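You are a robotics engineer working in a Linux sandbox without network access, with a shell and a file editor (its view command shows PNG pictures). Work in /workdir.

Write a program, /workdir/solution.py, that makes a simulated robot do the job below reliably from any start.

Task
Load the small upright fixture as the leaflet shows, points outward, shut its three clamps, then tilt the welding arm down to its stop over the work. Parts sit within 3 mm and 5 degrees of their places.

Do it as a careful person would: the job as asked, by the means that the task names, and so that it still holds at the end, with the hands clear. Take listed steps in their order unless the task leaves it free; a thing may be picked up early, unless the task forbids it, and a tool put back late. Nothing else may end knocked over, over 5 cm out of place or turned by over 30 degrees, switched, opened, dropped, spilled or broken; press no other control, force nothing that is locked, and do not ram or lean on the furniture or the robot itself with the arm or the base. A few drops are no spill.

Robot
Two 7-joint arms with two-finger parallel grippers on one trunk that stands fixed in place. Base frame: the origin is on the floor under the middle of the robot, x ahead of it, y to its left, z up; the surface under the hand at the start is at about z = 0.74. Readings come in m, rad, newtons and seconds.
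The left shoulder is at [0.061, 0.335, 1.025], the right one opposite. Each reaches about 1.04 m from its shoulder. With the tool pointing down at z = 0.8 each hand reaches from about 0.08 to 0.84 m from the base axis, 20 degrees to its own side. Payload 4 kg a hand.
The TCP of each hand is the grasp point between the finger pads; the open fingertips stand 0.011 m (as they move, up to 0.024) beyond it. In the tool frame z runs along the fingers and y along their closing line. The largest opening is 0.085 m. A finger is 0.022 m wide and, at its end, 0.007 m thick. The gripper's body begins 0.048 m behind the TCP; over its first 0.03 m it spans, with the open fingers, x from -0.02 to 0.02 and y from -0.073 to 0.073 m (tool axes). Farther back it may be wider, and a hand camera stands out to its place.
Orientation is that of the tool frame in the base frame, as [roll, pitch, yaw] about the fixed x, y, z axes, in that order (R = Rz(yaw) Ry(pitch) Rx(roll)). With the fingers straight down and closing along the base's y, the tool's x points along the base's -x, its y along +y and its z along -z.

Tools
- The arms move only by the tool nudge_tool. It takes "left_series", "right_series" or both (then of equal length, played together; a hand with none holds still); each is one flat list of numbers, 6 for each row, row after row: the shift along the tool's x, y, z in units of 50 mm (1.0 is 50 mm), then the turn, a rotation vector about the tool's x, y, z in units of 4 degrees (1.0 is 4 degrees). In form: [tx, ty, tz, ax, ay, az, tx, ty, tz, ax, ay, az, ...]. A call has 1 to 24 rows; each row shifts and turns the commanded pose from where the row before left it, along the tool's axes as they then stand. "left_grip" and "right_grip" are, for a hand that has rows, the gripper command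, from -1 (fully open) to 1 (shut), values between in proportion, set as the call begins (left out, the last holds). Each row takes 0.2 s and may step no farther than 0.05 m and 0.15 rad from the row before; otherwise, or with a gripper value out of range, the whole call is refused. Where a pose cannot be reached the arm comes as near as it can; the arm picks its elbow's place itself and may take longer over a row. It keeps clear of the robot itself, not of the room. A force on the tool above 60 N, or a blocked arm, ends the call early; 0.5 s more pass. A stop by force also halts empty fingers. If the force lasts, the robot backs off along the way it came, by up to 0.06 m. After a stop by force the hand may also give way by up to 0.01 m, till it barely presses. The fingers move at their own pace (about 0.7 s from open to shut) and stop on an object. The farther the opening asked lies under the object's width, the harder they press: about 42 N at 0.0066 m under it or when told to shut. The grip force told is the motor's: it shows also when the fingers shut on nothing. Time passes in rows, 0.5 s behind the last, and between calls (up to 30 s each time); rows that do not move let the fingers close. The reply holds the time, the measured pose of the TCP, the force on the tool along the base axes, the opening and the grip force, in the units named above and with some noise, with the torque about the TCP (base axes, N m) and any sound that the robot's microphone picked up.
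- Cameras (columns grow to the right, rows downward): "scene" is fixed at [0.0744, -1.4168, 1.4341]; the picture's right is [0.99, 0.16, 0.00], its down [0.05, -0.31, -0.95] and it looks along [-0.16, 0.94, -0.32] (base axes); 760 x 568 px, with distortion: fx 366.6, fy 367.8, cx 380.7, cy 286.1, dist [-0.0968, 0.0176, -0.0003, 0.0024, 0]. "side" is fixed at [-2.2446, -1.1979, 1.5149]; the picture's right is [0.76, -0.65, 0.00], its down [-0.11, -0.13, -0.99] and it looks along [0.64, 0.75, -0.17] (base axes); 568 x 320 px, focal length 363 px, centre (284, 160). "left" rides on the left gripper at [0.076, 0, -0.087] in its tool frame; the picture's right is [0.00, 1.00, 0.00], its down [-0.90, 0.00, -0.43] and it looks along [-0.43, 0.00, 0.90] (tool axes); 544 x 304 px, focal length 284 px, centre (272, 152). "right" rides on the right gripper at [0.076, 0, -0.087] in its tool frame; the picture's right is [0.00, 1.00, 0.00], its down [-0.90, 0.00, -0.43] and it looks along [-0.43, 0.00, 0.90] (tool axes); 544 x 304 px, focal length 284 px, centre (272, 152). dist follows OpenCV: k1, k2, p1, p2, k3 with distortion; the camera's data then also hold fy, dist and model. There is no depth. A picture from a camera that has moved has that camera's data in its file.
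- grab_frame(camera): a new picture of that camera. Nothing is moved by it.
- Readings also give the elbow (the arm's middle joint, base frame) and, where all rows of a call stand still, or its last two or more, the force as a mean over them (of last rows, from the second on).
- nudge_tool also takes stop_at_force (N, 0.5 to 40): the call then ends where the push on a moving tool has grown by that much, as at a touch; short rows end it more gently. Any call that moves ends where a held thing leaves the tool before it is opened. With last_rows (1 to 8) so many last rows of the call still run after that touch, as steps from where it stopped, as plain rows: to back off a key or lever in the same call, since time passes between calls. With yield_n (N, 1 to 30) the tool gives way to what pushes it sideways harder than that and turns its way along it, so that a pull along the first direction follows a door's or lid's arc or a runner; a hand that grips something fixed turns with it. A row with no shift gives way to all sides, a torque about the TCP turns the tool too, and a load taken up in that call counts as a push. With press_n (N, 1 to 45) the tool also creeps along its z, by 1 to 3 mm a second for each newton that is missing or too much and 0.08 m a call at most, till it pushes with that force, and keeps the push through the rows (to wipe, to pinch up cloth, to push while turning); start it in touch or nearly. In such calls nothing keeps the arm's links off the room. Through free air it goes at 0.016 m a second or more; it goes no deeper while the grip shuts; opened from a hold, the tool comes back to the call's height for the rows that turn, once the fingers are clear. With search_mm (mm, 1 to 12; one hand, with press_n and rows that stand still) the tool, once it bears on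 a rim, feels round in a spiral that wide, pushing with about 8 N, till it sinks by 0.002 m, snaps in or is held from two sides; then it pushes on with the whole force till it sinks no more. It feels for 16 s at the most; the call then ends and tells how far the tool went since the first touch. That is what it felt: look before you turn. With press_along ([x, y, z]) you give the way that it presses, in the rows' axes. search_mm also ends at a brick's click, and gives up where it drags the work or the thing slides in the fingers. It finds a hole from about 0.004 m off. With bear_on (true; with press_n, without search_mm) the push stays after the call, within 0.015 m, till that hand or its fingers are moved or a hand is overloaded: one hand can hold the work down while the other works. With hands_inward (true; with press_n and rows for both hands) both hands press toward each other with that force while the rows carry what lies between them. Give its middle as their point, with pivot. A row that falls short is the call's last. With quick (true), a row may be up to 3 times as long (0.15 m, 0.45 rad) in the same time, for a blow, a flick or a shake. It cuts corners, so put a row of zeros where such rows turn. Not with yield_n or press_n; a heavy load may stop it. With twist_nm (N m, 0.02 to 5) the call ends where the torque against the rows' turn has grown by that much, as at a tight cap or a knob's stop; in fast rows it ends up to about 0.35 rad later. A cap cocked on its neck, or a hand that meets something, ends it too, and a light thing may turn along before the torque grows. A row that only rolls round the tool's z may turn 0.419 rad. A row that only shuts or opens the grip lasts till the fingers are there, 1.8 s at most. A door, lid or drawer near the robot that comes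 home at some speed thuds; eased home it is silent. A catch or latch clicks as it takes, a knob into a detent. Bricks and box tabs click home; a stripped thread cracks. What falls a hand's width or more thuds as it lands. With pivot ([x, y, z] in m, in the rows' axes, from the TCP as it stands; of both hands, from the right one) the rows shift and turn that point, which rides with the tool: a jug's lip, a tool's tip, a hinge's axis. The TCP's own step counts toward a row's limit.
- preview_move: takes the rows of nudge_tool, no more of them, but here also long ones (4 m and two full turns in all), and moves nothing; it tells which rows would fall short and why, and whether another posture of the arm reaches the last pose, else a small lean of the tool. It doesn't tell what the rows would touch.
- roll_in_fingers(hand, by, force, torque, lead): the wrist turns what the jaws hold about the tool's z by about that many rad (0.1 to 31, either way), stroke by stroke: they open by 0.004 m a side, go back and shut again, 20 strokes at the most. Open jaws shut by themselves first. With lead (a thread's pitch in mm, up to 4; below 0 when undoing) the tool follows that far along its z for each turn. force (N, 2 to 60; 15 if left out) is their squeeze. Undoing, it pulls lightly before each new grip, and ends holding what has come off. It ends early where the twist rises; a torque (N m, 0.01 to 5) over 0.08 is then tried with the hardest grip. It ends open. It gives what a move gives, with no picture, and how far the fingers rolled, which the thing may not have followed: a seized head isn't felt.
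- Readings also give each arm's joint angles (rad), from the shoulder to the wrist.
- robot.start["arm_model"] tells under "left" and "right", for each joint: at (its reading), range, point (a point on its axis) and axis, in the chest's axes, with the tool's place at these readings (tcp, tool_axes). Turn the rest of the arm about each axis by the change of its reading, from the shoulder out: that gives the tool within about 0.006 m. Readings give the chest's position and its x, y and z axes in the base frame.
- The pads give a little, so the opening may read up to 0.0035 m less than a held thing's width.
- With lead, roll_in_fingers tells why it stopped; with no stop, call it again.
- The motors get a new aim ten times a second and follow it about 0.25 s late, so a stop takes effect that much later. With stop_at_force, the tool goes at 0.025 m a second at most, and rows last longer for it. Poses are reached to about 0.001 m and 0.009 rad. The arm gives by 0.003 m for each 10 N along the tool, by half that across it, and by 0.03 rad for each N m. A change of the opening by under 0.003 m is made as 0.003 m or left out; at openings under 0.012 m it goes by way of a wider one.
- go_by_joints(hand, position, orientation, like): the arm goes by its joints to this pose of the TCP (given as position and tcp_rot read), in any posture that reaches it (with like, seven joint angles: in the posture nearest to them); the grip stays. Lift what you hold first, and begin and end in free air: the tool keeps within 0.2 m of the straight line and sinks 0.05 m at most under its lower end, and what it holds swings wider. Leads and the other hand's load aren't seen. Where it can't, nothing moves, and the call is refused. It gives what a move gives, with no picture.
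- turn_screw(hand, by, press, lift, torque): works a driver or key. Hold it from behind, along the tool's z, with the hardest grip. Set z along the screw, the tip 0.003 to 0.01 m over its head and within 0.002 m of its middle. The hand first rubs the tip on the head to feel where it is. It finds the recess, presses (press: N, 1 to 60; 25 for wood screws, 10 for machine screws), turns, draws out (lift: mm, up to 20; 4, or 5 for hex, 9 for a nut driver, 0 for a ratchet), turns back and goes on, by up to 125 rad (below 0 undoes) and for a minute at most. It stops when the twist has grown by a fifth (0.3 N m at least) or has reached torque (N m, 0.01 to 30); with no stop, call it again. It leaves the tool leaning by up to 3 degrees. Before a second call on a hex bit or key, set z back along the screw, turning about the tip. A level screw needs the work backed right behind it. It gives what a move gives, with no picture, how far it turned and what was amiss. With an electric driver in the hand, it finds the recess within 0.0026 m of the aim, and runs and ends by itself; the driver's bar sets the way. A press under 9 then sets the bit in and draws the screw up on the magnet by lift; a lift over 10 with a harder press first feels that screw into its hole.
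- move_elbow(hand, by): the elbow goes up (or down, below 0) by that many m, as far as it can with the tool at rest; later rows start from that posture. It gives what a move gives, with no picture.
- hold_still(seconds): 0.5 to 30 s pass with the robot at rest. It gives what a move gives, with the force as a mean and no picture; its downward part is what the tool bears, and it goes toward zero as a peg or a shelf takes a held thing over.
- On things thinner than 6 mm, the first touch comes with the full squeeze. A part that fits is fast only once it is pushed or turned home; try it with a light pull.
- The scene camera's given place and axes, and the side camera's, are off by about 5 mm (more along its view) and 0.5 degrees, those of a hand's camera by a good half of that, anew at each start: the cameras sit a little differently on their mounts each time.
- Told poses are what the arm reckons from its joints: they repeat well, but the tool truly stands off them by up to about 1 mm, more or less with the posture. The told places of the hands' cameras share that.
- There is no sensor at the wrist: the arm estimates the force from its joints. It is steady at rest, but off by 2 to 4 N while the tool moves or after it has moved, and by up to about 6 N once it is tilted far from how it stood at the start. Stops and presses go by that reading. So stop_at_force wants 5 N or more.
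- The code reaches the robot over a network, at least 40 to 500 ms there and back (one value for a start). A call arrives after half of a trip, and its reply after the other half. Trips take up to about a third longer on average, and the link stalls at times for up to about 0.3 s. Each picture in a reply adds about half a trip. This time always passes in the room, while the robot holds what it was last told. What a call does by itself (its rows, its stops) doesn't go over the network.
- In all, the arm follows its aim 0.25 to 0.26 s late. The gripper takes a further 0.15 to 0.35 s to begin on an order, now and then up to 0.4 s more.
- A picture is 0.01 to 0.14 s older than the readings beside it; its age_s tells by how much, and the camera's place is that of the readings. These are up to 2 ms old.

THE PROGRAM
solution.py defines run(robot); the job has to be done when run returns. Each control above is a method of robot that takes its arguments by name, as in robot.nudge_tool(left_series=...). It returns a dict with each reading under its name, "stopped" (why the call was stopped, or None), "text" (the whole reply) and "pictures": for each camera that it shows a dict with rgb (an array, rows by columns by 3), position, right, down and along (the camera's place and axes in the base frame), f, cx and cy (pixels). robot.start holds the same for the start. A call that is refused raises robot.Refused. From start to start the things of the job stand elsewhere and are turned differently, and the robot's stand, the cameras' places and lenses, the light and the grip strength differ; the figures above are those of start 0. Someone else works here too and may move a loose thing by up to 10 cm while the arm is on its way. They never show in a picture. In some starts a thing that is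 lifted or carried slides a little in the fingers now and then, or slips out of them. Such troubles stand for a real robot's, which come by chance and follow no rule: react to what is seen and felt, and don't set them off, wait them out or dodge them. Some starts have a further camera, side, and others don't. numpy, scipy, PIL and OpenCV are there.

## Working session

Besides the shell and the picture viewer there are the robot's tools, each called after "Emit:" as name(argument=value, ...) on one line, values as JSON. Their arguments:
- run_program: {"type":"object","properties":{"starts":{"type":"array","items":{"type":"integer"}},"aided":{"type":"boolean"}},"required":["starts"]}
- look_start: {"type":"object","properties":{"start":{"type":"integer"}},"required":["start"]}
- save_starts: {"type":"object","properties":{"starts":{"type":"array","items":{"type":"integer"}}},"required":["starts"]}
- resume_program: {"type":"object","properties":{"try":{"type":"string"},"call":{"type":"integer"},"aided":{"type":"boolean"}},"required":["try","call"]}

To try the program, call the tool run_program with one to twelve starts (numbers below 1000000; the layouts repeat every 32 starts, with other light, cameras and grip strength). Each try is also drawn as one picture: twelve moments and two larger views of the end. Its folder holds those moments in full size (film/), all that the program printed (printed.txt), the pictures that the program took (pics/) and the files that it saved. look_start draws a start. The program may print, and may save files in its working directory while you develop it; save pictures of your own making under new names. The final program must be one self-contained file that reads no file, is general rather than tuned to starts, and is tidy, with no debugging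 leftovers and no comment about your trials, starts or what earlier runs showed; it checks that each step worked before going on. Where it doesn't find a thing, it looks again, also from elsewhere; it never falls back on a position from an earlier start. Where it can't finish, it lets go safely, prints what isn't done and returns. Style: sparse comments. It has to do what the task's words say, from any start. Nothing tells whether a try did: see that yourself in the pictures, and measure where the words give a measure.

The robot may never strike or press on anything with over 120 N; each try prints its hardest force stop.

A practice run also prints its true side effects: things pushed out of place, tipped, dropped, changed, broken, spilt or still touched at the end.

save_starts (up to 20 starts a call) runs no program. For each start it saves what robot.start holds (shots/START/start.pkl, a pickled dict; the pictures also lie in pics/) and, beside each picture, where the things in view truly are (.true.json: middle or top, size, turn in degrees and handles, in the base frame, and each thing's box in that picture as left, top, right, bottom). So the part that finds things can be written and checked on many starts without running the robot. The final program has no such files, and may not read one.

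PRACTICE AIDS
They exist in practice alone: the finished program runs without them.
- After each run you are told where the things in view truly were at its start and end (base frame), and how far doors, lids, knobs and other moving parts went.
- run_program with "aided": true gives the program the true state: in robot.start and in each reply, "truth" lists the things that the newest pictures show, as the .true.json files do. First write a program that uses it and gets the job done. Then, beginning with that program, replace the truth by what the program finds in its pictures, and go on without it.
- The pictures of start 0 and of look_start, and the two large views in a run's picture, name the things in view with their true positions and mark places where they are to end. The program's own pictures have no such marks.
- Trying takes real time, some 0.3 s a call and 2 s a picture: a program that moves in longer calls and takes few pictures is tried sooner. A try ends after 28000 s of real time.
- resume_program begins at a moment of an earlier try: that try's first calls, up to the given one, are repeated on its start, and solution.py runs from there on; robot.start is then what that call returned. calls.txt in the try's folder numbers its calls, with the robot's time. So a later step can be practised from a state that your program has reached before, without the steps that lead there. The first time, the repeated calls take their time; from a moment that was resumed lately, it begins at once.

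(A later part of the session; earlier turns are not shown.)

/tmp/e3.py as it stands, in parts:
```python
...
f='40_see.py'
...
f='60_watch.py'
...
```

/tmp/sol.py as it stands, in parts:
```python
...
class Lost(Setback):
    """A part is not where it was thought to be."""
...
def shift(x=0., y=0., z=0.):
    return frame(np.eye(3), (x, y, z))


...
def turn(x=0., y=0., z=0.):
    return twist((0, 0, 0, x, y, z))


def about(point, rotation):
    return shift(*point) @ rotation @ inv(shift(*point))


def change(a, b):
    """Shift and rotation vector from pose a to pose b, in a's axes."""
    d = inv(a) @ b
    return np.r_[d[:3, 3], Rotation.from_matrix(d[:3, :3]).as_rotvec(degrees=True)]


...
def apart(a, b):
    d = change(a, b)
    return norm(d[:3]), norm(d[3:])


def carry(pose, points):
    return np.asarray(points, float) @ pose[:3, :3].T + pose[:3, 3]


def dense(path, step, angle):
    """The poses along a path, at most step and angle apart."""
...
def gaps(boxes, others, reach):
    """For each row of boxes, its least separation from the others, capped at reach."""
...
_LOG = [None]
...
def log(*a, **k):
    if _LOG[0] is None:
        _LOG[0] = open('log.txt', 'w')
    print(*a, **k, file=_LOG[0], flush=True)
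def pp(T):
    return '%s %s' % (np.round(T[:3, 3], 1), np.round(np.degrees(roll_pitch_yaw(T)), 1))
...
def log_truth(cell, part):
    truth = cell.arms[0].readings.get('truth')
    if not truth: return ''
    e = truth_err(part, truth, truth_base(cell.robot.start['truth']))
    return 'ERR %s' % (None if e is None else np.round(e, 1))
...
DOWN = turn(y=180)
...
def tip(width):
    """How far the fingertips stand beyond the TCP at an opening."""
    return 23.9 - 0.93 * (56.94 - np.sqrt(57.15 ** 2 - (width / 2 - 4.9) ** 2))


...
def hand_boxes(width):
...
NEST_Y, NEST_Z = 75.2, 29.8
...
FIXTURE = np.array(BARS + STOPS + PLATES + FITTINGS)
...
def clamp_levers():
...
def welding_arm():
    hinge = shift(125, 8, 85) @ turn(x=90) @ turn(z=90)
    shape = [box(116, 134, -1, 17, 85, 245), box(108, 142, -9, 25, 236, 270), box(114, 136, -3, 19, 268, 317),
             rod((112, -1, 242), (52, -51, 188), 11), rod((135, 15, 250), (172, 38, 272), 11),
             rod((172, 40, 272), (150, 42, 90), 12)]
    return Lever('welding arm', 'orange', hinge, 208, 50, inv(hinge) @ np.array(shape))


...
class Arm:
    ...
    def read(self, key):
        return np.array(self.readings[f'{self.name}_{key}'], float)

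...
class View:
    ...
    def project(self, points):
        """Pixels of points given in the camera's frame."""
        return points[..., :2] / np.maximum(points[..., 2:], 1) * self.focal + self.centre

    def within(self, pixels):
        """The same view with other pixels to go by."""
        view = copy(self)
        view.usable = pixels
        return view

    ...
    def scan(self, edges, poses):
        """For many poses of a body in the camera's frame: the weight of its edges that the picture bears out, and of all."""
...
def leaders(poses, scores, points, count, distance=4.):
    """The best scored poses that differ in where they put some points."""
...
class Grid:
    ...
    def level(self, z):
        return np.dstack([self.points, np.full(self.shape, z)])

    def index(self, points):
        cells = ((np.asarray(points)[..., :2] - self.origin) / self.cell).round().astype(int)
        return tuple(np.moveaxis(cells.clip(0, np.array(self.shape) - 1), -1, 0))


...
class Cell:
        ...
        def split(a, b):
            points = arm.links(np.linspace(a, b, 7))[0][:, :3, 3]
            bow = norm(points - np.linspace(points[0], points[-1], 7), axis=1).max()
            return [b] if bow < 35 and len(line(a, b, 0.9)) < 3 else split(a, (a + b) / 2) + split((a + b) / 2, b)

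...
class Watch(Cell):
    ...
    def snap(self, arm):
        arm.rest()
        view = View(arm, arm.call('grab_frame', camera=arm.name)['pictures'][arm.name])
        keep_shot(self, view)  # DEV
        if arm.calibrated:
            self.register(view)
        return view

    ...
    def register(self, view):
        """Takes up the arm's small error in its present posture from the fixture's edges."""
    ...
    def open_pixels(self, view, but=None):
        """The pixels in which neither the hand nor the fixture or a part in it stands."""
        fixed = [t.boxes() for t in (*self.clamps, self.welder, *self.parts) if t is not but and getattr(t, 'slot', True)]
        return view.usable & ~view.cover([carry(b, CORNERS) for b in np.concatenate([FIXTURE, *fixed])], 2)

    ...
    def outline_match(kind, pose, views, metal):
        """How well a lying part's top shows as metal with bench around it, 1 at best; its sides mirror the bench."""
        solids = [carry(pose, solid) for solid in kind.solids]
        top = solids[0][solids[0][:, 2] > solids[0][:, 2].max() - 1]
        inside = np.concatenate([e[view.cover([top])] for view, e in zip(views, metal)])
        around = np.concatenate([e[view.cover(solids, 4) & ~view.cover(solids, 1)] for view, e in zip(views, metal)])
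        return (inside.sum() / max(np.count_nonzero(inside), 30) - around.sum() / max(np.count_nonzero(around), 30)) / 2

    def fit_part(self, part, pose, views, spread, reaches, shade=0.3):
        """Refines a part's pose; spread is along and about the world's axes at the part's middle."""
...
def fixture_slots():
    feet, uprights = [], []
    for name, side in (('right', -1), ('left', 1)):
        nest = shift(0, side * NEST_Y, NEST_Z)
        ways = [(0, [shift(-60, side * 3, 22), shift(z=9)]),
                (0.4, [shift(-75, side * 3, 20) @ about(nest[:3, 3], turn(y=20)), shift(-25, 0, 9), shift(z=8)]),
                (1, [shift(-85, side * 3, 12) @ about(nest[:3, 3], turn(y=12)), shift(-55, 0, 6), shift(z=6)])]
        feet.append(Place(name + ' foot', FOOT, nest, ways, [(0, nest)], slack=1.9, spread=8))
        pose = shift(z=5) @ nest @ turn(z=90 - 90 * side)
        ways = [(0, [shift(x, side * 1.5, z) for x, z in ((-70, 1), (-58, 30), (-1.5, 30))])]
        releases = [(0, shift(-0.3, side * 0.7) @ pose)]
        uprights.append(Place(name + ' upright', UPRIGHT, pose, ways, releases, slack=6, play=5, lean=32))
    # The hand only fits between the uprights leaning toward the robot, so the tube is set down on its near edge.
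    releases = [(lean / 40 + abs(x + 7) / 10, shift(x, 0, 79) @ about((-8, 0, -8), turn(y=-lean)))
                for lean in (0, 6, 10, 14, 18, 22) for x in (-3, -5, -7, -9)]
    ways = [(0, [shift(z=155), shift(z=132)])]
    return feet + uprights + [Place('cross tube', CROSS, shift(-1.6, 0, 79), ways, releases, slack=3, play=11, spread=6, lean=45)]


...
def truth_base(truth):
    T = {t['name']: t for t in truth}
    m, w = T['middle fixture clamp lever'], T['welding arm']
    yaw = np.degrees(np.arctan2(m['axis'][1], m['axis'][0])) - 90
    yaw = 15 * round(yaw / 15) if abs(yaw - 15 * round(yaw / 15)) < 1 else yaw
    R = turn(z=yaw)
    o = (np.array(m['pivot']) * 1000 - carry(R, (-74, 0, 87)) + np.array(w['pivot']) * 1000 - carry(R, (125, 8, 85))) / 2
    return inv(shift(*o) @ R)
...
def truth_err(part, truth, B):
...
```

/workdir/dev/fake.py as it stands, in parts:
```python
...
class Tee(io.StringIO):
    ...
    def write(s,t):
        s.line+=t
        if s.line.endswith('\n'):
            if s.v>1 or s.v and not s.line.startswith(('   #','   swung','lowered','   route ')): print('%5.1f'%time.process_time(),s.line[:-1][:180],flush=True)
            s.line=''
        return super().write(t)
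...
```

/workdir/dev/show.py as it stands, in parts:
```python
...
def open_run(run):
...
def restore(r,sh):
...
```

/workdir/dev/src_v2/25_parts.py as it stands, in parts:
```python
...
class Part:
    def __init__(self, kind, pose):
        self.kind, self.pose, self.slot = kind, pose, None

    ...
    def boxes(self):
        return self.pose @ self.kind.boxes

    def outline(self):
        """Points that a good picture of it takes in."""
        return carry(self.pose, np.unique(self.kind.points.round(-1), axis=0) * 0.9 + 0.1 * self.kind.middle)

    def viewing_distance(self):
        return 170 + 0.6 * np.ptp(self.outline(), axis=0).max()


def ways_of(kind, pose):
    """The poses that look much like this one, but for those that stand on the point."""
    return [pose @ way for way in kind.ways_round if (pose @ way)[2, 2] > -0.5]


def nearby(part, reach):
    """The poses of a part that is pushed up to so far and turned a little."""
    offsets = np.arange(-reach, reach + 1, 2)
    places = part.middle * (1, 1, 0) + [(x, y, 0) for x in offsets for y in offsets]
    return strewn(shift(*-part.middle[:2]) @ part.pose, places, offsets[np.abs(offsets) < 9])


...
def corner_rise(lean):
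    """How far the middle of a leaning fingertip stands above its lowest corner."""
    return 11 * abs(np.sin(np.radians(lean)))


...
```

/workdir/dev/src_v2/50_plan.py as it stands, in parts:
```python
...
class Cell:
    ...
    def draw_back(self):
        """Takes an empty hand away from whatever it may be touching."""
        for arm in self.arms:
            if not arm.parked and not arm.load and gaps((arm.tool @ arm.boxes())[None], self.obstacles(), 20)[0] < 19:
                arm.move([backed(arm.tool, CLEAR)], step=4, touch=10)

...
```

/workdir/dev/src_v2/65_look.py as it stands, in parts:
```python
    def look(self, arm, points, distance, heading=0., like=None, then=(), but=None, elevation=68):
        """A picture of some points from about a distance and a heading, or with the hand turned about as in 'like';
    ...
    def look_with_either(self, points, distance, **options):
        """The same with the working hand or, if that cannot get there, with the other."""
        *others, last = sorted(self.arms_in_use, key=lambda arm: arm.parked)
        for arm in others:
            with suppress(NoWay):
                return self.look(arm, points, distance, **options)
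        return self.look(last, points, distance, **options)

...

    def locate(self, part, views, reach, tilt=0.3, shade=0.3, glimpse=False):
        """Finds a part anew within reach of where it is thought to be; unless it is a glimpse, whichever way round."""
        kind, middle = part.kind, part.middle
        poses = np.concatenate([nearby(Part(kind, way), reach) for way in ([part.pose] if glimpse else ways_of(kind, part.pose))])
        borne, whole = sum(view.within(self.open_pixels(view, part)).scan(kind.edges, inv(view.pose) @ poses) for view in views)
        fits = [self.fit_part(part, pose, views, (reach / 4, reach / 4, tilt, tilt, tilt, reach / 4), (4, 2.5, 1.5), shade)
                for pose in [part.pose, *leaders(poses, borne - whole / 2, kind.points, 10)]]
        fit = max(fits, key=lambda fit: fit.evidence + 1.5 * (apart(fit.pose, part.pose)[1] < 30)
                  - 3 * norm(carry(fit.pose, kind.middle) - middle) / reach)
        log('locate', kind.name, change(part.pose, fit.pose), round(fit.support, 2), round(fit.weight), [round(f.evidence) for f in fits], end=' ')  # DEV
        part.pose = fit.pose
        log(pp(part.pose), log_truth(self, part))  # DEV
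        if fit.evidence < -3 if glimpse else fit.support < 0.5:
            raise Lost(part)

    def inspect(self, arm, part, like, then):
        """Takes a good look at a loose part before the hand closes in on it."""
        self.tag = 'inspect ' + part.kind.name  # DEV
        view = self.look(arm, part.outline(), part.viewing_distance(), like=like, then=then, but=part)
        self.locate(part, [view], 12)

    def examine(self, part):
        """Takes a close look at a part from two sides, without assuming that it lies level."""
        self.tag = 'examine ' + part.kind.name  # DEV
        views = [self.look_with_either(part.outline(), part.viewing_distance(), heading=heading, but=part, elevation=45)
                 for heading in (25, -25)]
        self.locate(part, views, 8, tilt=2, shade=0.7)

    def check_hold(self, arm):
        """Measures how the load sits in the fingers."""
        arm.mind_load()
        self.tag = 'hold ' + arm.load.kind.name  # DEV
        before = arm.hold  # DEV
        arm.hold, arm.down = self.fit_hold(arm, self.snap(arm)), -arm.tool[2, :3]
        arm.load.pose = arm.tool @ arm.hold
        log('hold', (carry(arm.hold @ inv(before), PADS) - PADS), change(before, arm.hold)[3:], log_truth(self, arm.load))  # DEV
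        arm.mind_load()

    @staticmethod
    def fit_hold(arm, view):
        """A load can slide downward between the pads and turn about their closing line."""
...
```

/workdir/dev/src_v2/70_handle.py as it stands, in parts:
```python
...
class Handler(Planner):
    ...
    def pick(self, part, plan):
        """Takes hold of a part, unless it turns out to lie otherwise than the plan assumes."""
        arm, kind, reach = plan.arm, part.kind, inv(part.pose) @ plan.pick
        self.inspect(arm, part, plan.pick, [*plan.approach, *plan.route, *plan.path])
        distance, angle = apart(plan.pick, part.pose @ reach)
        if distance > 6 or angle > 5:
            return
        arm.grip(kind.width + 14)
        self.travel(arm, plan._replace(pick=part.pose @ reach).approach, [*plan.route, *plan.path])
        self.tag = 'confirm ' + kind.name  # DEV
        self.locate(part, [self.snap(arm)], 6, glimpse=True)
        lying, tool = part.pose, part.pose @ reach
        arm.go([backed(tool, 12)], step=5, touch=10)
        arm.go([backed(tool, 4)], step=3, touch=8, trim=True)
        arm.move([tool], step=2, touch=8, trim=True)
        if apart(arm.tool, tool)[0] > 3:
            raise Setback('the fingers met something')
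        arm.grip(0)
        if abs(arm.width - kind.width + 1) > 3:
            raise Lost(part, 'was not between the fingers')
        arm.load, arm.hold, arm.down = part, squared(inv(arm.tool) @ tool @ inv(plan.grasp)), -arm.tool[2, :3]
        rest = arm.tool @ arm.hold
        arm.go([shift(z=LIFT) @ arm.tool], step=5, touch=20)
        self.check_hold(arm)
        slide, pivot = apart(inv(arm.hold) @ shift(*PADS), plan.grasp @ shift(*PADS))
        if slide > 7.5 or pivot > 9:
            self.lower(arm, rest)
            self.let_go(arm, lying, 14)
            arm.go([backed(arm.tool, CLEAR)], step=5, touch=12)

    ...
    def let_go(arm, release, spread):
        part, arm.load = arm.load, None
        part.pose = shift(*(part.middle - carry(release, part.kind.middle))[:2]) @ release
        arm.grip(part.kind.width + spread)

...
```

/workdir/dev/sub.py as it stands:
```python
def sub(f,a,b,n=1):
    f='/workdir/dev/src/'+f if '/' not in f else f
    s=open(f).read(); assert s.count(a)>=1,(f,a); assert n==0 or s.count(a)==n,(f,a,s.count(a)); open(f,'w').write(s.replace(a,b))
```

```bash
cd /workdir && cat dev/sub.py && python - <<'E'
import sys; sys.path.insert(0,'dev')
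from sub import sub
sub('25_parts.py',"self.kind, self.pose, self.slot = kind, pose, None","self.kind, self.pose, self.slot, self.examined = kind, pose, None, False")
old=open('dev/src/65_look.py').read()
a=old.index("    def locate(self"); b=old.index("    def check_hold")
new='''    def locate(self, part, views, reach, tilt=0.3, shade=0.3, glimpse=False):
        """Finds a part anew within reach of where it is thought to be; unless it is a glimpse, whichever way round.
        Tells whether the views leave no doubt."""
        kind, middle = part.kind, part.middle
        lying = not glimpse and not part.slot and middle[2] < 20
        metal = [self.metal(view) for view in views] if lying else None

        def silhouette(fit):
            return max(0, self.outline_match(kind, fit.pose, views, metal) - 0.85) if lying else 0

        def merit(fit):
            loyalty = (2 + 8 * part.examined) * (apart(fit.pose, part.pose)[1] < 30)
            return fit.evidence + 250 * silhouette(fit) + loyalty - 3 * norm(carry(fit.pose, kind.middle) - middle) / reach

        poses = np.concatenate([nearby(Part(kind, way), reach) for way in ([part.pose] if glimpse else ways_of(kind, part.pose))])
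        borne, whole = sum(view.within(self.open_pixels(view, part)).scan(kind.edges, inv(view.pose) @ poses) for view in views)
        fits = [self.fit_part(part, pose, views, (reach / 4, reach / 4, tilt, tilt, tilt, reach / 4), (4, 2.5, 1.5), shade)
                for pose in [part.pose, *leaders(poses, borne - whole / 2, kind.points, 10)]]
        fit = max(fits, key=merit)
        log('locate', kind.name, change(part.pose, fit.pose), round(fit.support, 2), round(fit.weight), [round(f.evidence) for f in fits], round(silhouette(fit), 2), end=' ')  # DEV
        part.pose = fit.pose
        log(pp(part.pose), log_truth(self, part))  # DEV
        if fit.evidence < -3 if glimpse else fit.support + silhouette(fit) < 0.5:
            raise Lost(part)
        return fit.support > 0.7

    def inspect(self, arm, part, like, then):
        """Takes a good look at a loose part before the hand closes in on it."""
        self.tag = 'inspect ' + part.kind.name  # DEV
        view, before = self.look(arm, part.outline(), part.viewing_distance(), like=like, then=then, but=part), part.pose
        self.locate(part, [view], 12)
        if apart(before, part.pose)[1] > 30 and not part.examined:
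            self.examine(part, view)

    def examine(self, part, *views):
        """Takes a close look at a part from two sides, without assuming that it lies level."""
        self.tag = 'examine ' + part.kind.name  # DEV
        views += tuple(self.look_with_either(part.outline(), part.viewing_distance(), heading=heading, but=part, elevation=45)
                       for heading in (25, -25))
        self.locate(part, views, 8, tilt=2, shade=0.7)
        part.examined = True

'''
open('dev/src/65_look.py','w').write(old[:a]+new+old[b:])
sub('70_handle.py',"""        self.locate(part, [self.snap(arm)], 6, glimpse=True)
        lying, tool""","""        if not self.locate(part, [self.snap(arm)], 6, glimpse=True) and not part.examined:
            self.draw_back()
            return self.examine(part)
        lying, tool""")
sub('70_handle.py',"""        part, arm.load = arm.load, None
        part.pose = shift(*(part.middle""","""        part, arm.load = arm.load, None
        part.examined = False
        part.pose = shift(*(part.middle""")
E
sed -n '/def draw_back/,$p' dev/src/50_plan.py; cat > /tmp/g.py <<'E'
import sys; sys.path.insert(0,'/workdir/dev')
from off import *
levs=clamp_levers(); obs={'mid':levs[2].boxes(),'side':levs[0].boxes(),'fix':FIXTURE,'weld':welding_arm().boxes()}
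nest=shift(0,NEST_Y,NEST_Z); hb=hand_boxes(25)
def prof(lean,way):
    g=shift(lean/8,0,6.8+corner_rise(lean))@turn(y=-lean)@DOWN@shift(z=-tip(18.4))
    A=nest@turn(z=180)@g
    path=dense([A]+[o@A for o in way[::-1]],8,3)
    print('lean',lean,end=' ')
    for n,o in obs.items():
        v=gaps(path[:,None]@hb,o,20).round().astype(int)
        if v.min()<20: print(n,v[:8],end=' ')
    print()
c=nest[:3,3]
ways=[[shift(-65,9,18),shift(-12,4,7.5),shift(0,1,7)],[shift(-65,9,18),shift(-2,2.5,7.5)],[shift(-75,8,20)@about(c,turn(y=20)),shift(-25,4,9),shift(0,2.5,7.5)]]
for w in ways:
    print('WAY')
    for lean in (-32,-40,-45,-50): prof(lean,w)
E
export OMP_NUM_THREADS=1 OPENBLAS_NUM_THREADS=1; timeout 300 python /tmp/g.py
```

```text
def sub(f,a,b,n=1):
    f='/workdir/dev/src/'+f if '/' not in f else f
    s=open(f).read(); assert s.count(a)>=1,(f,a); assert n==0 or s.count(a)==n,(f,a,s.count(a)); open(f,'w').write(s.replace(a,b))
    def draw_back(self):
        """Takes an empty hand away from whatever it may be touching."""
        for arm in self.arms:
            if not arm.parked and not arm.load and gaps((arm.tool @ arm.boxes())[None], self.obstacles(), 20)[0] < 19:
                arm.move([backed(arm.tool, CLEAR)], step=4, touch=10)

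    def park(self, arm):
        if not arm.parked:
            self.arrive(arm, [arm.base @ shift(230, arm.side * 680, 1200) @ turn(z=arm.side * 35) @ DOWN])
            arm.parked = True
WAY
lean -32 mid [ 3  4  6  7  8  8 12 17] side [ 2  1  0 -2 -3 -1  4  9] fix [-4  3  3  4  7 14 18 20] 
lean -40 mid [ 3  4  6  7  8 11 16 20] side [ 2  1  0  2  6 10 15 19] fix [ 5  6 11 11 13 14 16 20] 
lean -45 mid [ 3  4  6  7  9 14 18 20] side [ 8  3  6 10 14 17 20 20] fix [ 5 11 11 11 13 14 16 19] 
lean -50 mid [ 3  4  6  7 11 15 20 20] side [17 11 14 18 20 20 20 20] fix [ 2  7  8 10 12 14 16 17] 
WAY
lean -32 mid [ 3  4  6  6  7  8  9 13] side [ 2  1  0 -1 -2 -3  0  5] fix [-4 -1  3  5  6 11 16 19] 
lean -40 mid [ 3  4  6  6  7  9 13 17] side [ 2  1  0 -1  3  7 12 16] fix [ 5  6  7 12 13 15 16 18] 
lean -45 mid [ 3  4  6  6  7 11 15 19] side [ 8  5  3  7 11 15 18 20] fix [ 5  7 11 12 13 15 16 17] 
lean -50 mid [ 3  4  6  6  9 13 17 20] side [17 14 12 15 18 20 20 20] fix [ 2  5  8 10 11 13 15 16] 
WAY
lean -32 mid [3 6 6 6 7 7 8 9] side [ 2  0 -1 -1 -2 -2 -2 -1] fix [-4  3  4  4  7 13 13 13] 
lean -40 mid [ 3  6  6  6  7  9 11 14] side [ 2  0 -1  2  6 10 10  9] fix [ 5  7 12 12 12 13 14 18] 
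lean -45 mid [ 3  6  6  6  8 11 14 16] side [ 8  2  6 10 14 17 17 16] fix [ 5 11 12 12 12 13 14 18] 
lean -50 mid [ 3  6  6  6  9 13 15 18] side [17 10 14 17 20 20 20 20] fix [ 2  8  9 10 10 12 14 16] 
```

```bash
cd /workdir && python - <<'E'
import sys; sys.path.insert(0,'dev')
from sub import sub
sub('70_handle.py',"""        ways = [(0, [shift(-60, side * 3, 22), shift(z=9)]),
                (0.4, [shift(-75, side * 3, 20) @ about(nest[:3, 3], turn(y=20)), shift(-25, 0, 9), shift(z=8)]),
                (1, [shift(-85, side * 3, 12) @ about(nest[:3, 3], turn(y=12)), shift(-55, 0, 6), shift(z=6)])]
""","""        slanted = [about(nest[:3, 3], turn(y=angle)) for angle in (20, 12)]
        ways = [(0, [shift(-65, side * 9, 18), shift(-2, side * 2.5, 8)]),
                (0.8, [shift(-60, side * 3, 22), shift(0, side, 9)]),
                (0.6, [shift(-75, side * 6, 20) @ slanted[0], shift(-25, side * 3, 9), shift(-2, side * 2, 8)]),
                (1.4, [shift(-85, side * 3, 12) @ slanted[1], shift(-55, side, 6), shift(0, side, 6)])]
""")
E
cat > dev/treloc.py <<'E'
# replays every inspect/confirm shot through locate
import sys; sys.path.insert(0,'/workdir/dev')
from show import *
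sol._LOG[0]=open('/dev/null','w')
n=0
for d in sys.argv[1:]:
    r,shots=open_run(d); tb=sol.truth_base(r.start['truth'])
    for k,sh in enumerate(shots):
        if not sh['tag'].startswith('inspect') or not sh['truth']: continue
        j,arm,v=restore(r,sh); j.register(v)
        part=min((p for p in j.parts if p.kind.name==sh['tag'][8:] and not p.slot),key=lambda p:norm(v.project(carry(inv(v.pose),p.middle))-v.centre))
        before=part.pose; n+=1
        try: sure=j.locate(part,[v],12)
        except Lost: sure='LOST'
        e=sol.truth_err(part,sh['truth'],tb)
        if sure=='LOST' or apart(before,part.pose)[1]>30 or e is None or norm(e[:3])>4 or abs(e[3])>5: print(d[5:],k,sh['tag'],sure,np.round(apart(before,part.pose)),e)
print(n)
E
export OMP_NUM_THREADS=1 OPENBLAS_NUM_THREADS=1; python dev/build.py out=/tmp/sol.py; export NOBUILD=1
(timeout 500 python dev/treloc.py runs/016_* > /tmp/o1 &  timeout 500 python dev/treloc.py runs/015_* runs/014_start{0,1,2,3,5,10,11} >/tmp/o2; wait); cat /tmp/o1 /tmp/o2
```

```text
/tmp/sol.py 2314 lines
016_start17 24 inspect upright True [ 0. 90.] [-0.8   0.61  0.5  -0.17 90.  ]
016_start17 26 inspect upright True [ 3. 90.] [ 1.96  1.71  0.45 -0.62 90.  ]
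016_start17 28 inspect upright True [ 2. 90.] [ 0.97  1.3   0.4  -0.7  90.  ]
016_start17 30 inspect upright True [ 3. 90.] [ 1.51  1.82  0.4  -0.68 90.  ]
016_start17 42 inspect upright True [ 3. 90.] [ 3.01  0.73  0.28  0.32 90.  ]
016_start18 17 inspect foot False [1. 1.] [ 1.63 -1.25 -3.89 -2.14  8.  ]
016_start18 37 inspect upright True [4. 0.] [ 3.9   1.58  0.14 -0.08 90.  ]
016_start19 41 inspect upright True [3. 4.] [2.47 0.84 1.2  5.56 0.  ]
016_start32 48 inspect upright True [1. 0.] [-0.51 -0.18  0.52 54.34 90.  ]
016_start35 4 inspect foot LOST [0. 0.] [ 37.08 -82.41  -0.03  -6.42   0.  ]
016_start4 23 inspect upright False [177. 180.] [ 3.65  1.42  0.29 -0.15 90.  ]
016_start4 26 inspect upright False [176. 180.] [ 3.92  1.48  0.46 -0.13 90.  ]
110
015_start1 53 inspect upright True [3. 1.] [  1.74  -0.88   0.45 -89.38  90.  ]
015_start14 38 inspect upright True [183. 180.] [ -0.13   1.07   0.45 161.57  90.  ]
015_start14 39 inspect upright True [0. 0.] [  0.15   1.17   0.49 161.46  90.  ]
014_start5 4 inspect foot LOST [0. 0.] [-13.87 -81.78   0.09  -3.39   0.  ]
150
```

```bash
cd /workdir && sed -n '1,/def drive/p' dev/src/50_plan.py; cat dev/build.py; python dev/build.py final out=/tmp/final.py; awk 'length>120' /tmp/final.py | wc -l; awk 'length>130' /tmp/final.py | wc -l;  awk 'length>140' /tmp/final.py | wc -l; python -m pyflakes /tmp/final.py 2>&1 | head
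```

```text
# ---------------------------------------------------------------- getting about

RING = [(150, -240), (-10, -240), (-130, -210), (-130, -90), (-130, 90), (-130, 210), (-10, 240), (150, 240)]
FLOOR = 34
Route = namedtuple('Route', 'cost strain poses')


def polar(points):
    """Points on the bench as complex numbers round the fixture, with angle 0 in front of it."""
    return 40 - points[..., 0] + 1j * points[..., 1]


def roundabout(a, b):
    """About how far it is between points on the bench, going round the front of the fixture."""
    a, b = polar(a), polar(b)
    return np.hypot(abs(a) - abs(b), (abs(a) + abs(b)) / 2 * (np.angle(a) - np.angle(b)))


class Lattice:
    """Stations between two tool poses: a point of the tool (x, y, z), its spin about an axis and its share of the tilt."""

    def __init__(self, start, goal, point, axis):
        self.point, self.axis, self.axes = point, np.array(axis, float), Rotation.from_matrix(start[:3, :3])
        whole = Rotation.from_matrix(goal[:3, :3]) * self.axes.inv()
        *vector, scalar = whole.as_quat(canonical=True)
        spin = 2 * np.degrees(np.arctan2(self.axis @ vector, scalar))
        self.tilt = (whole * Rotation.from_rotvec(-spin * self.axis, degrees=True)).as_rotvec(degrees=True)
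        self.turns = [(spin, 1)] + [(spin - 360 * np.sign(spin), 1)] * bool(abs(spin) > 40)
        a, self.goal = tuple(carry(start, point)), tuple(carry(goal, point))
        self.start, self.lean = (*a, 0, 0), norm(self.tilt)
        self.places = {a[:2], self.goal[:2], *RING, (-90, 190), (-90, -190)}
        self.places |= {(min(x, p[0]), p[1]) for p in (a, self.goal) for x in (-85, -105, -130, -170)}
        low, high = sorted((a[2], self.goal[2]))
        self.levels = {low, high, *(z for z in low + np.array((20, 60, 115, 190, 280, 390)) if abs(z - high) > 12 and z < 520)}

    def next_to(self, here):
        points = [(*p, here[2]) for p in self.places] + [(*here[:2], z) for z in self.levels] + [self.goal]
        return {point + turned for point in points for turned in [here[3:]] + self.turns * (not here[4])} - {here}

    def length(self, a, b):
        return math.hypot(math.dist(a[:3], b[:3]), 2 * (b[3] - a[3]), 2 * self.lean * (b[4] - a[4]))

    def left(self, here):
        return self.length(here, self.goal + (here[3:] if here[4] else self.turns[0]))

    def sketch(self, turned):
        """A rough route round the front of the fixture."""
        a, b = (np.angle(polar(np.array(p))) for p in (self.start, self.goal))
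        ring = [p for p in RING if min(a, b) + 0.2 < np.angle(polar(np.array(p))) < max(a, b) - 0.2][::1 if a < b else -1]
        points = [self.start[:3], *((*p, max(self.start[2], self.goal[2])) for p in ring), self.goal]
        stations = np.c_[points, np.linspace((0, 0), turned, len(points))]
        return [pose for a, b in zip(stations, stations[1:]) for pose in self.poses(a, b, 999, 45)[1:]]

    def poses(self, a, b, step, angle):
        count = max(math.dist(a[:3], b[:3]) / step, math.hypot(b[3] - a[3], self.lean * (b[4] - a[4])) / angle)
        x = np.linspace(a, b, 2 + int(count))
        axes = (Rotation.from_rotvec(x[:, 4:] * self.tilt, degrees=True)
                * Rotation.from_rotvec(x[:, 3:4] * self.axis, degrees=True) * self.axes).as_matrix()
        poses = np.tile(np.eye(4), (len(x), 1, 1))
        poses[:, :3, :3], poses[:, :3, 3] = axes, x[:, :3] - axes @ self.point
        return poses


class Cell:
    """The two arms and what is in their way. One arm works at a time, the other waits at its side."""

    def __init__(self, robot):
        readings = dict(robot.start)
        self.robot = robot
        self.arms = [Arm(robot, name, readings) for name in ('right', 'left')]
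        self.clamps, self.welder = clamp_levers(), welding_arm()
        self.parts, self.clutter, self.floor = [], np.array([BEYOND]), FLOOR
        self.random = np.random.default_rng(0)

    def other(self, arm):
        return self.arms[arm is self.arms[0]]

    def things(self, but=()):
        held = [arm.load for arm in self.arms]
        movable = [t for t in (*self.clamps, self.welder, *self.parts) if t not in but and t not in held]
        return np.concatenate([FIXTURE] + [thing.boxes() for thing in movable])

    def obstacles(self, but=()):
        return np.concatenate([self.things(but), LEAFLETS, self.clutter, [BENCH]])

    def surroundings(self, arm, planning=False, but=()):
        """The obstacles, the stand and, unless it is yet to make way, the other arm."""
        boxes, other = [self.obstacles(but), arm.base @ STAND], self.other(arm)
        if other.parked or not planning:
            tools, links = other.links(other.joints[None])
            boxes += [links[0], tools[0] @ other.boxes()]
        return np.concatenate(boxes)

    @staticmethod
    def strain(arm, q, poses, obstacles):
        """How awkward it is to follow dense poses from each posture in q (infinite if impossible), and the last postures."""
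        paths, miss = arm.chain.follow(q, inv(arm.base) @ poses)
        margin = arm.chain.margin(paths).min(1)
        bend, flex = paths[..., 3].min(1), np.abs(paths[..., 5]).min(1)
        jerk = np.abs(np.diff(paths, axis=1, prepend=q[:, None])).max((1, 2))
        cost = 6 * np.maximum(0, 0.35 - margin) + 4 * np.maximum(0, 0.6 - bend) + 2 * np.maximum(0, 0.3 - flex)
        cost[(miss > 0.004) | (margin < 0.05) | (bend < 0.3) | (jerk > 0.6)] = np.inf
        able = np.flatnonzero(np.isfinite(cost))
        if len(able):
            links = arm.links(paths[able, ::-2].reshape(-1, 7))[1].reshape(len(able), -1, 2, 4, 4)
            gap, droop = gaps(links, obstacles, 50), unit(links[:, :, 1, :3, 2])[..., 2].max(1)
            cost[able] += np.where(gap < 10, np.inf, (50 - gap) / 40 + np.maximum(0, droop - 0.3))
        return cost, paths[:, -1]

    @staticmethod
    def in_reach(arm, poses, spare=0):
        span = arm.chain.span(inv(arm.base) @ poses)
        return (254 + spare / 3 < span.min() and span.max() < 728 - spare / 3
                and gaps(poses[:, None] @ hand_boxes(40), arm.base @ TRUNK, 20).min() >= 11 + spare)

    def postures(self, arm, path, planning=False):
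        """Postures from which the arm can follow a path, the best first, with their costs."""
        poses = dense(path, 45, 10)
        q = arm.chain.postures(inv(arm.base) @ poses[0]) if self.in_reach(arm, poses) else ()
        if not len(q):
            return []
        cost = self.strain(arm, q, poses, self.surroundings(arm, planning))[0] + 0.08 * np.abs(q - arm.joints).sum(1)
        cost += 0.6 * (np.abs(q[:, [0, 2]]) > 1.8).any(1) + 0.2 * np.abs(q[:, 2])
        return [(cost[k], q[k]) for k in np.argsort(cost) if np.isfinite(cost[k])]

    def route(self, arm, q, start, path, part=None, hold=None, planning=False):
        """The best way from a pose, held in one of the postures q, to a path that the arm can then follow.
        A part is carried low, over the bare bench and away from its brink, in case it should fall."""
        loaded, obstacles, things = part is not None, self.surroundings(arm, planning, [part]), self.obstacles([part])[:-1]
        if loaded:
            boxes = np.concatenate([hand_boxes(round(part.kind.width)), hold @ part.kind.boxes])
            lattice = Lattice(start, path[0], carry(hold, part.kind.middle), (0, 0, 1))
        else:
            boxes, lattice = arm.boxes(), Lattice(start, path[0], np.zeros(3), start[:3, 2])
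        ends = np.array([start, path[0]])
        least, spare = min(4, gaps(ends[:, None] @ boxes, obstacles, 9).min() - 1), 5 * self.in_reach(arm, ends, 5)

        def blocked(poses):
            return not self.in_reach(arm, poses, spare) or gaps(poses[:, None] @ boxes, obstacles, least + 1).min() < least

        @lru_cache(None)
        def barred(station):
            return blocked(lattice.poses(station, station, 1, 1)[1:])

        def hazard(a, b):
            if blocked(lattice.poses(a, b, 45, 10)[1:]):
                return np.inf
            poses = lattice.poses(a, b, 10, 3)
            swept = poses[:, None] @ boxes
            gap, low = gaps(swept, obstacles, 22), lowest(swept)
            rate = 10 * (1 - gap / 22) ** 2 + np.maximum(0, self.floor - low) / 3 * (a[:2] != b[:2])
            if loaded:
                middles = poses @ (*lattice.point, 1)
                under = gaps(rod(middles[:, :3], middles[:, :3] * (1, 1, 0), 25), things, 20)
                rate += low / 60 + (20 - under.clip(0)) / 10 + (60 - brink(middles)).clip(0, 100) / 15
                if dangles(part.kind, hold):
                    rate += 6 * (low > 41) + 2 * (under < 8) + (100 - brink(middles)).clip(0, 100) / 40
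            return np.inf if gap.min() < least else rate.mean()

        @lru_cache(None)
        def outlook(station):
            return lattice.left(station) * (2 + loaded * (0.6 + (station[2] + lattice.goal[2]) / 120)) / 400

        def entry(guess, cost, way, q, strain, stage):
            return cost + guess + strain.min() + greed * outlook(way[-1]), next(order), guess, cost, way, q, strain, stage

        order, reached, checks, greed = itertools.count(), set(), 0, 1
        heap = [entry(0, 0, [lattice.start], q, np.zeros(len(q)), 'reached')]
        while heap:
            if checks > 450 * greed:
                greed += 1
                heap = sorted(entry(*item[2:]) for item in heap if item[4][-1] not in reached or item[-1] == 'done')
                continue
            total, _, _, cost, way, q, strain, stage = heapq.heappop(heap)
            here, steps = way[-1], []
            if stage == 'done':
                legs = [lattice.poses(a, b, 9999, 20)[1:] for a, b in zip(way, way[1:])]
                log('   searched', checks)  # DEV
                return Route(total, strain.min(), [start, *np.concatenate(legs)])
            if here in reached or greed > 5 and here[:3] != lattice.goal or stage == 'guessed' and barred(here):
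                continue
            if stage == 'guessed':
                checks += 1
                cost += lattice.length(*way[-2:]) * (1 + hazard(*way[-2:])) / 400 + 0.05
                if np.isfinite(cost):
                    more, q = self.strain(arm, q, lattice.poses(*way[-2:], 45, 10)[1:], obstacles)
                    steps, checks = [(q, np.maximum(strain, more), 'reached')], checks + 8
            elif here[:3] == lattice.goal and here[4]:
                reached.add(here)
                ahead, q = self.strain(arm, q, dense(path, 45, 10), obstacles)
                cost, steps = cost + strain.min() / 2, [(q, ahead, 'done')]
            else:
                reached.add(here)
                for there in lattice.next_to(here) - reached:
                    guess = lattice.length(here, there) * (1 + loaded * (here[2] + there[2]) / 150) / 400
                    heapq.heappush(heap, entry(guess, cost, way + [there], q, strain, 'guessed'))
            for q, strain, stage in steps:
                able = np.isfinite(strain)
                if able.any():
                    heapq.heappush(heap, entry(0, cost, way, q[able], strain[able], stage))
        return None

    def drive(self, arm, poses):
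import sys,glob,re
# build.py [final] [extra files...]
args=sys.argv[1:]; final='final' in args; extra=[a for a in args if a.endswith('.py') and not a.startswith('out=')]
out=[a[4:] for a in args if a.startswith('out=')]; out=out[0] if out else '/workdir/solution.py'
parts=[]
for f in sorted(glob.glob('/workdir/dev/src/*.py')):
    t=open(f).read().strip('\n')
    if t.startswith('    '): parts[-1]+='\n\n'+t
    else: parts.append(t)
if not final: parts.insert(1,open('/workdir/dev/hook.py').read().strip('\n'))
if not final: extra.insert(0,'/workdir/dev/truthutil.py')
parts+=[open(f).read().strip('\n') for f in extra]
s='\n\n\n'.join(parts)+'\n'
if final: s=''.join(l for l in s.splitlines(True) if not l.rstrip().endswith('# DEV'))
open(out,'w').write(s); print(out,len(s.splitlines()),'lines')
/tmp/final.py 2208 lines
67
8
0
python3.13: No module named pyflakes
```

```bash
cd /workdir && cat > dev/lint.py <<'E'
import ast,sys,re,collections
src=open(sys.argv[1]).read(); t=ast.parse(src)
words=collections.Counter(re.findall(r'[A-Za-z_]\w*',src))
defs=set()
for n in ast.walk(t):
    if isinstance(n,(ast.FunctionDef,ast.ClassDef)): defs.add(n.name)
    elif isinstance(n,ast.alias): defs.add(n.asname or n.name)
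    elif isinstance(n,ast.Name) and isinstance(n.ctx,ast.Store): defs.add(n.id)
    elif isinstance(n,ast.Attribute) and isinstance(n.ctx,ast.Store): defs.add(n.attr)
print('once:',sorted(d for d in defs if words[d]<2))
import builtins
args={a.arg for n in ast.walk(t) if isinstance(n,ast.arguments) for a in n.args+n.kwonlyargs+[x for x in (n.vararg,n.kwarg) if x]}|{n.name for n in ast.walk(t) if isinstance(n,ast.ExceptHandler)}
print('undefined:',{n.id for n in ast.walk(t) if isinstance(n,ast.Name) and isinstance(n.ctx,ast.Load)}-defs-args-set(dir(builtins)))
for f in ast.walk(t):
    if isinstance(f,ast.FunctionDef):
        st={n.id for n in ast.walk(f) if isinstance(n,ast.Name) and isinstance(n.ctx,ast.Store)}|{a.arg for a in f.args.args}
        ld={n.id for n in ast.walk(f) if isinstance(n,ast.Name) and isinstance(n.ctx,ast.Load)}
        if st-ld-{'_','self'}: print('unused in',f.name,st-ld-{'_','self'})
ls={n.attr for n in ast.walk(t) if isinstance(n,ast.Attribute) and isinstance(n.ctx,ast.Load)}
print('attrs never read:',{n.attr for n in ast.walk(t) if isinstance(n,ast.Attribute) and isinstance(n.ctx,ast.Store)}-ls)
print('long:',sum(len(l)>120 for l in src.split('\n')))
E
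python dev/lint.py /tmp/final.py; grep -nE '^.{121,}$' dev/src/*.py | grep -v "# DEV$" | sed 's/dev\/src\///'
```

```text
once: ['light']
undefined: set()
attrs never read: {'light'}
long: 67
20_model.py:30:PAD_EDGES = np.concatenate([line_edges(np.multiply(corners, (1, side, 1)), (1, 0, -1)) for side in (1, -1) for corners in (
20_model.py:53:    box(-84, -41, -9, 9, 69, 92), box(-56, -41, -16, 16, 69, 73), box(-41, -23.5, -5, 5, 77, 87), box(-46, -20, -12, 12, 6.7, 64),
25_parts.py:98:    for a, lean, z, flip in itertools.product((0, 90, 180, 270), (50, 62, 75, 90, 108, 126), (55, 80, 105, 130, 146), (0, 180)):
25_parts.py:111:              for y in (-50, -40, -32, -24, 0, 24, 36, 50) for lean in (-30, -22, -15, -8, 0, 8, 15, 22, 30) for z in (-7.5, -2)]
30_arm.py:5:TRUNK = np.array([*STAND, *both([shift(61, 335) @ turn(z=a) @ box(-62, 62, -26, 26, 960, 1130) for a in (0, 45, 90, 135)])])
40_see.py:79:        at = pixels[:, None, None] + across[:, None, None] * normals[:, None, None] + along[:, None] * tangents[:, None, None]
40_see.py:88:        return pixels + offset[:, None] * normals, normals / scale[:, None] ** 2, ((b - 2.5) / 9).clip(0, 1) * (peaks.max(1) > 0)
40_see.py:99:            ridge = ((slope - 1.8) / 3.5).clip(0, 1) * (slope >= np.maximum(*beside)) * (slope > 0.9 * np.max(slopes, 0))
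40_see.py:105:        """For many poses of a body in the camera's frame: the weight of its edges that the picture bears out, and of all."""
40_see.py:201:        slopes = np.stack([np.concatenate([s.misses(x + 0.01 * e) for s in seen]) - miss for e in np.eye(len(x))], 1) / 0.01
40_see.py:217:    """A fitted pose. support is the share of its edges that the pictures bear out; evidence also grows with their length."""
40_see.py:228:    marks += [('yellow', (13, y), 84, 1) for y in (-20, 0, 20)] + [('yellow', (0, y), 33, -3) for y in (-NEST_Y, NEST_Y)]
40_see.py:230:    marks += [('red', lever.grip(0)[:2], round(lever.grip(0)[2]), 4) for lever in levers] + [('orange', (125, 8), 293, 3)]
50_plan.py:20:    """Stations between two tool poses: a point of the tool (x, y, z), its spin about an axis and its share of the tilt."""
50_plan.py:34:        self.levels = {low, high, *(z for z in low + np.array((20, 60, 115, 190, 280, 390)) if abs(z - high) > 12 and z < 520)}
50_plan.py:49:        ring = [p for p in RING if min(a, b) + 0.2 < np.angle(polar(np.array(p))) < max(a, b) - 0.2][::1 if a < b else -1]
50_plan.py:96:        """How awkward it is to follow dense poses from each posture in q (infinite if impossible), and the last postures."""
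50_plan.py:129:        loaded, obstacles, things = part is not None, self.surroundings(arm, planning, [part]), self.obstacles([part])[:-1]
50_plan.py:139:            return not self.in_reach(arm, poses, spare) or gaps(poses[:, None] @ boxes, obstacles, least + 1).min() < least
50_plan.py:165:            return cost + guess + strain.min() + greed * outlook(way[-1]), next(order), guess, cost, way, q, strain, stage
50_plan.py:216:        """Brings an empty hand to the start of a path, in a posture that can follow it and, if possible, go on from there."""
50_plan.py:225:            swing = postures and (not route or route.strain > postures[0][0] + 1) and self.swing_over(arm, path, postures)
50_plan.py:238:        """Ways for the hand's boxes from a pose, held in posture q, out into free air, with the postures at their ends."""
50_plan.py:261:                if miss[0] < 0.004 and arm.chain.margin(end)[0] > margin and gaps(arm.links(end)[1], obstacles, 15)[0] > links:
50_plan.py:286:            return np.min([gaps(tools[:, None] @ arm.boxes(), obstacles, 45), gaps(links, obstacles, 20) + 20, ahead, refused], 0)
60_watch.py:36:        spread = np.r_[15, 15, 1.5, 0.08, 0.08, 3, 3, 3, 5, 0.4, 0.4, 0.4, (0.3, 0.3, 0.3, 0.05, 0.05, 0.05) * len(views)]
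60_watch.py:62:        sighting = Sighting(view, FIXTURE_EDGES, lambda x: inv(arm.mean_base @ view.told @ twist(x) @ arm.lens), self.blockers())
60_watch.py:71:        fixed = [t.boxes() for t in (*self.clamps, self.welder, *self.parts) if t is not but and getattr(t, 'slot', True)]
60_watch.py:80:        return ((view.arm.wood - 0.25 - view.warm) / 0.1).clip(-1, 1) * (self.open_pixels(view) & (brink(view.ground()) > 0))
60_watch.py:102:        sightings = [Sighting(view, part.kind.edges, lambda x, view=view: place(x, view), blockers, shade) for view in views]
60_watch.py:123:                return cv2.boxFilter(image, -1, ((width + margin) // cell | 1, (length + margin) // cell | 1), normalize=False)
60_watch.py:128:            around = (total(turned, 14) - total(turned, 2)) / np.maximum(total(known, 14) - total(known, 2), (length + width) * 1.5)
60_watch.py:161:            for a, b in zip(*(view.project(carry(to_camera @ pose, points + k * ways)).round().astype(int) for k in (-5, 5))):
60_watch.py:170:        on_plate = places[(np.abs(places - (8, 0, 0)) < np.add((48, 170, 1), np.ptp(kind.points, axis=0).max() / 2)).all(1)]
60_watch.py:181:                fits += [self.fit_part(probe, way, views, (4, 4, 2, 3, 3, 4), (4, 2.5, 1.5), 0.7) for way in ways_of(kind, pose)]
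65_look.py:13:            seen = (np.abs(seen[:, :2] / seen[:, 2:] - (0, -0.12)) < (0.85, 0.38)).all(1) & ~hidden(points, camera[:3, 3], blockers)
65_look.py:79:            centre, (a, b), yaw = cv2.minAreaRect(BENCH_GRID.points[outline[:, 0, 1], outline[:, 0, 0]].astype(np.float32))
65_look.py:104:                        self.adopt(p for p in self.find_lying(some, self.missing()) if norm(p.middle[:2] - (x, y)) < within)
65_look.py:141:            return fit.evidence + 250 * silhouette(fit) + loyalty - 3 * norm(carry(fit.pose, kind.middle) - middle) / reach
65_look.py:143:        poses = np.concatenate([nearby(Part(kind, way), reach) for way in ([part.pose] if glimpse else ways_of(kind, part.pose))])
65_look.py:144:        borne, whole = sum(view.within(self.open_pixels(view, part)).scan(kind.edges, inv(view.pose) @ poses) for view in views)
65_look.py:145:        fits = [self.fit_part(part, pose, views, (reach / 4, reach / 4, tilt, tilt, tilt, reach / 4), (4, 2.5, 1.5), shade)
65_look.py:158:        view, before = self.look(arm, part.outline(), part.viewing_distance(), like=like, then=then, but=part), part.pose
65_look.py:166:        views += tuple(self.look_with_either(part.outline(), part.viewing_distance(), heading=heading, but=part, elevation=45)
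65_look.py:194:            return fit.evidence - sunk / 5 - (slide @ slide - sunk ** 2) / 3 - apart(arm.hold, fit.pose)[1] / 3 + 2 * (fit is fits[0])
65_look.py:200:        holds = np.array([shift(*slide) for slide in slides])[:, None] @ [about(PADS, turn(y=a)) @ arm.hold for a in pivots]
70_handle.py:49:    return feet + uprights + [Place('cross tube', CROSS, shift(-1.6, 0, 79), ways, releases, slack=3, play=11, spread=6, lean=45)]
70_handle.py:97:        return sum(1.5 * (norm((tools - pose) * (60, 60, 60, 1), axis=(-2, -1)) < 20) for other, pose in self.failures if other is arm)
70_handle.py:104:        costs[able] += self.cramp(part, tools[able], lambda t: (t, backed(t, CLEAR / 2), backed(t, CLEAR), shift(z=LIFT) @ t),
70_handle.py:116:            poses += [shift(z=kind.width / 11) @ about(part.middle, turn(*angle * axis)) @ part.pose for angle in (-12, 12)]
70_handle.py:146:        rests = [max((rest @ s for rest in kind.rests for s in kind.symmetries), key=lambda r: r[2, :3] @ part.pose[2, :3])]
70_handle.py:162:        """The first transfer on a part's way to its slot, with regrips if need be. Without a slot it is just set down."""
70_handle.py:173:            return cheapest(grasps[some], first[None, some], *self.puts(part, self.spots(part, part.middle), grasps[some]))
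70_handle.py:196:        """The first transfer of the best chain, if that costs less than a bound. Spots come first both in picks and in stations;
70_handle.py:200:        poses, nodes = np.r_[releases[:start], [pose]], np.where(np.arange(len(stations)) < start, np.arange(len(stations)), -1)
70_handle.py:206:                turning = np.degrees(np.arccos(((releases[:, :3, :3] * poses[k, :3, :3]).sum((1, 2)) / 2 - 0.5).clip(-1, 1)))
70_handle.py:211:                    best = [n for n in np.argpartition(total, min(count, total.size - 1))[:count] if np.isfinite(total[n])]
70_handle.py:230:                chain.append(np.where(source == (target[chain[-1]] if chain else start), doubted + to_go[target], np.inf).argmin())
70_handle.py:237:                trials[e] = Transfer(self.arms_in_use[arm[e]], grasps[grasp[e]], poses[source[e]] @ grasps[grasp[e]], *stations[station[e]])
70_handle.py:243:            likeness = np.exp(-sum(((traits[k] - traits[k][e]) ** 2).sum(1) for k in causes)) * (arm == arm[e]) * (stage <= stage[e])
70_handle.py:376:        return gap.min() > min(3, gap[0] - 1, gap[-1] - 1) and self.least_strain(arm, [*plan.route, *plan.path], True) < np.inf
80_job.py:12:        loose = sorted((p for p in self.parts if p.kind is slot.kind and not p.slot), key=lambda p: self.remoteness(p, slot))
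80_job.py:19:            wishes = [(part, None) for part in self.hemmed_in(slot) if slot.kind is UPRIGHT] + [(part, slot) for part in loose]
80_job.py:52:        points = np.concatenate([carry(slot.pose, [(-15, 0, 0), 2 * slot.kind.middle - (15, 0, 0)]) for slot in self.slots])
80_job.py:97:                           [tool(carry(lever.pose(a), (46, -20, 0)) - (0, 0, 10), lean, flip + way * share * (a + 10)) for a in angles])
80_job.py:129:        borne = 19 < arm.width < 30 and (arm.move(path[2:-1], step=5, touch=20) or arm.move(path[-1:], step=2, touch=11))
80_job.py:215:    print('Not done: ' + ', '.join(left) + '.' if left else 'The fixture is loaded and clamped, the welding arm is down.')
```

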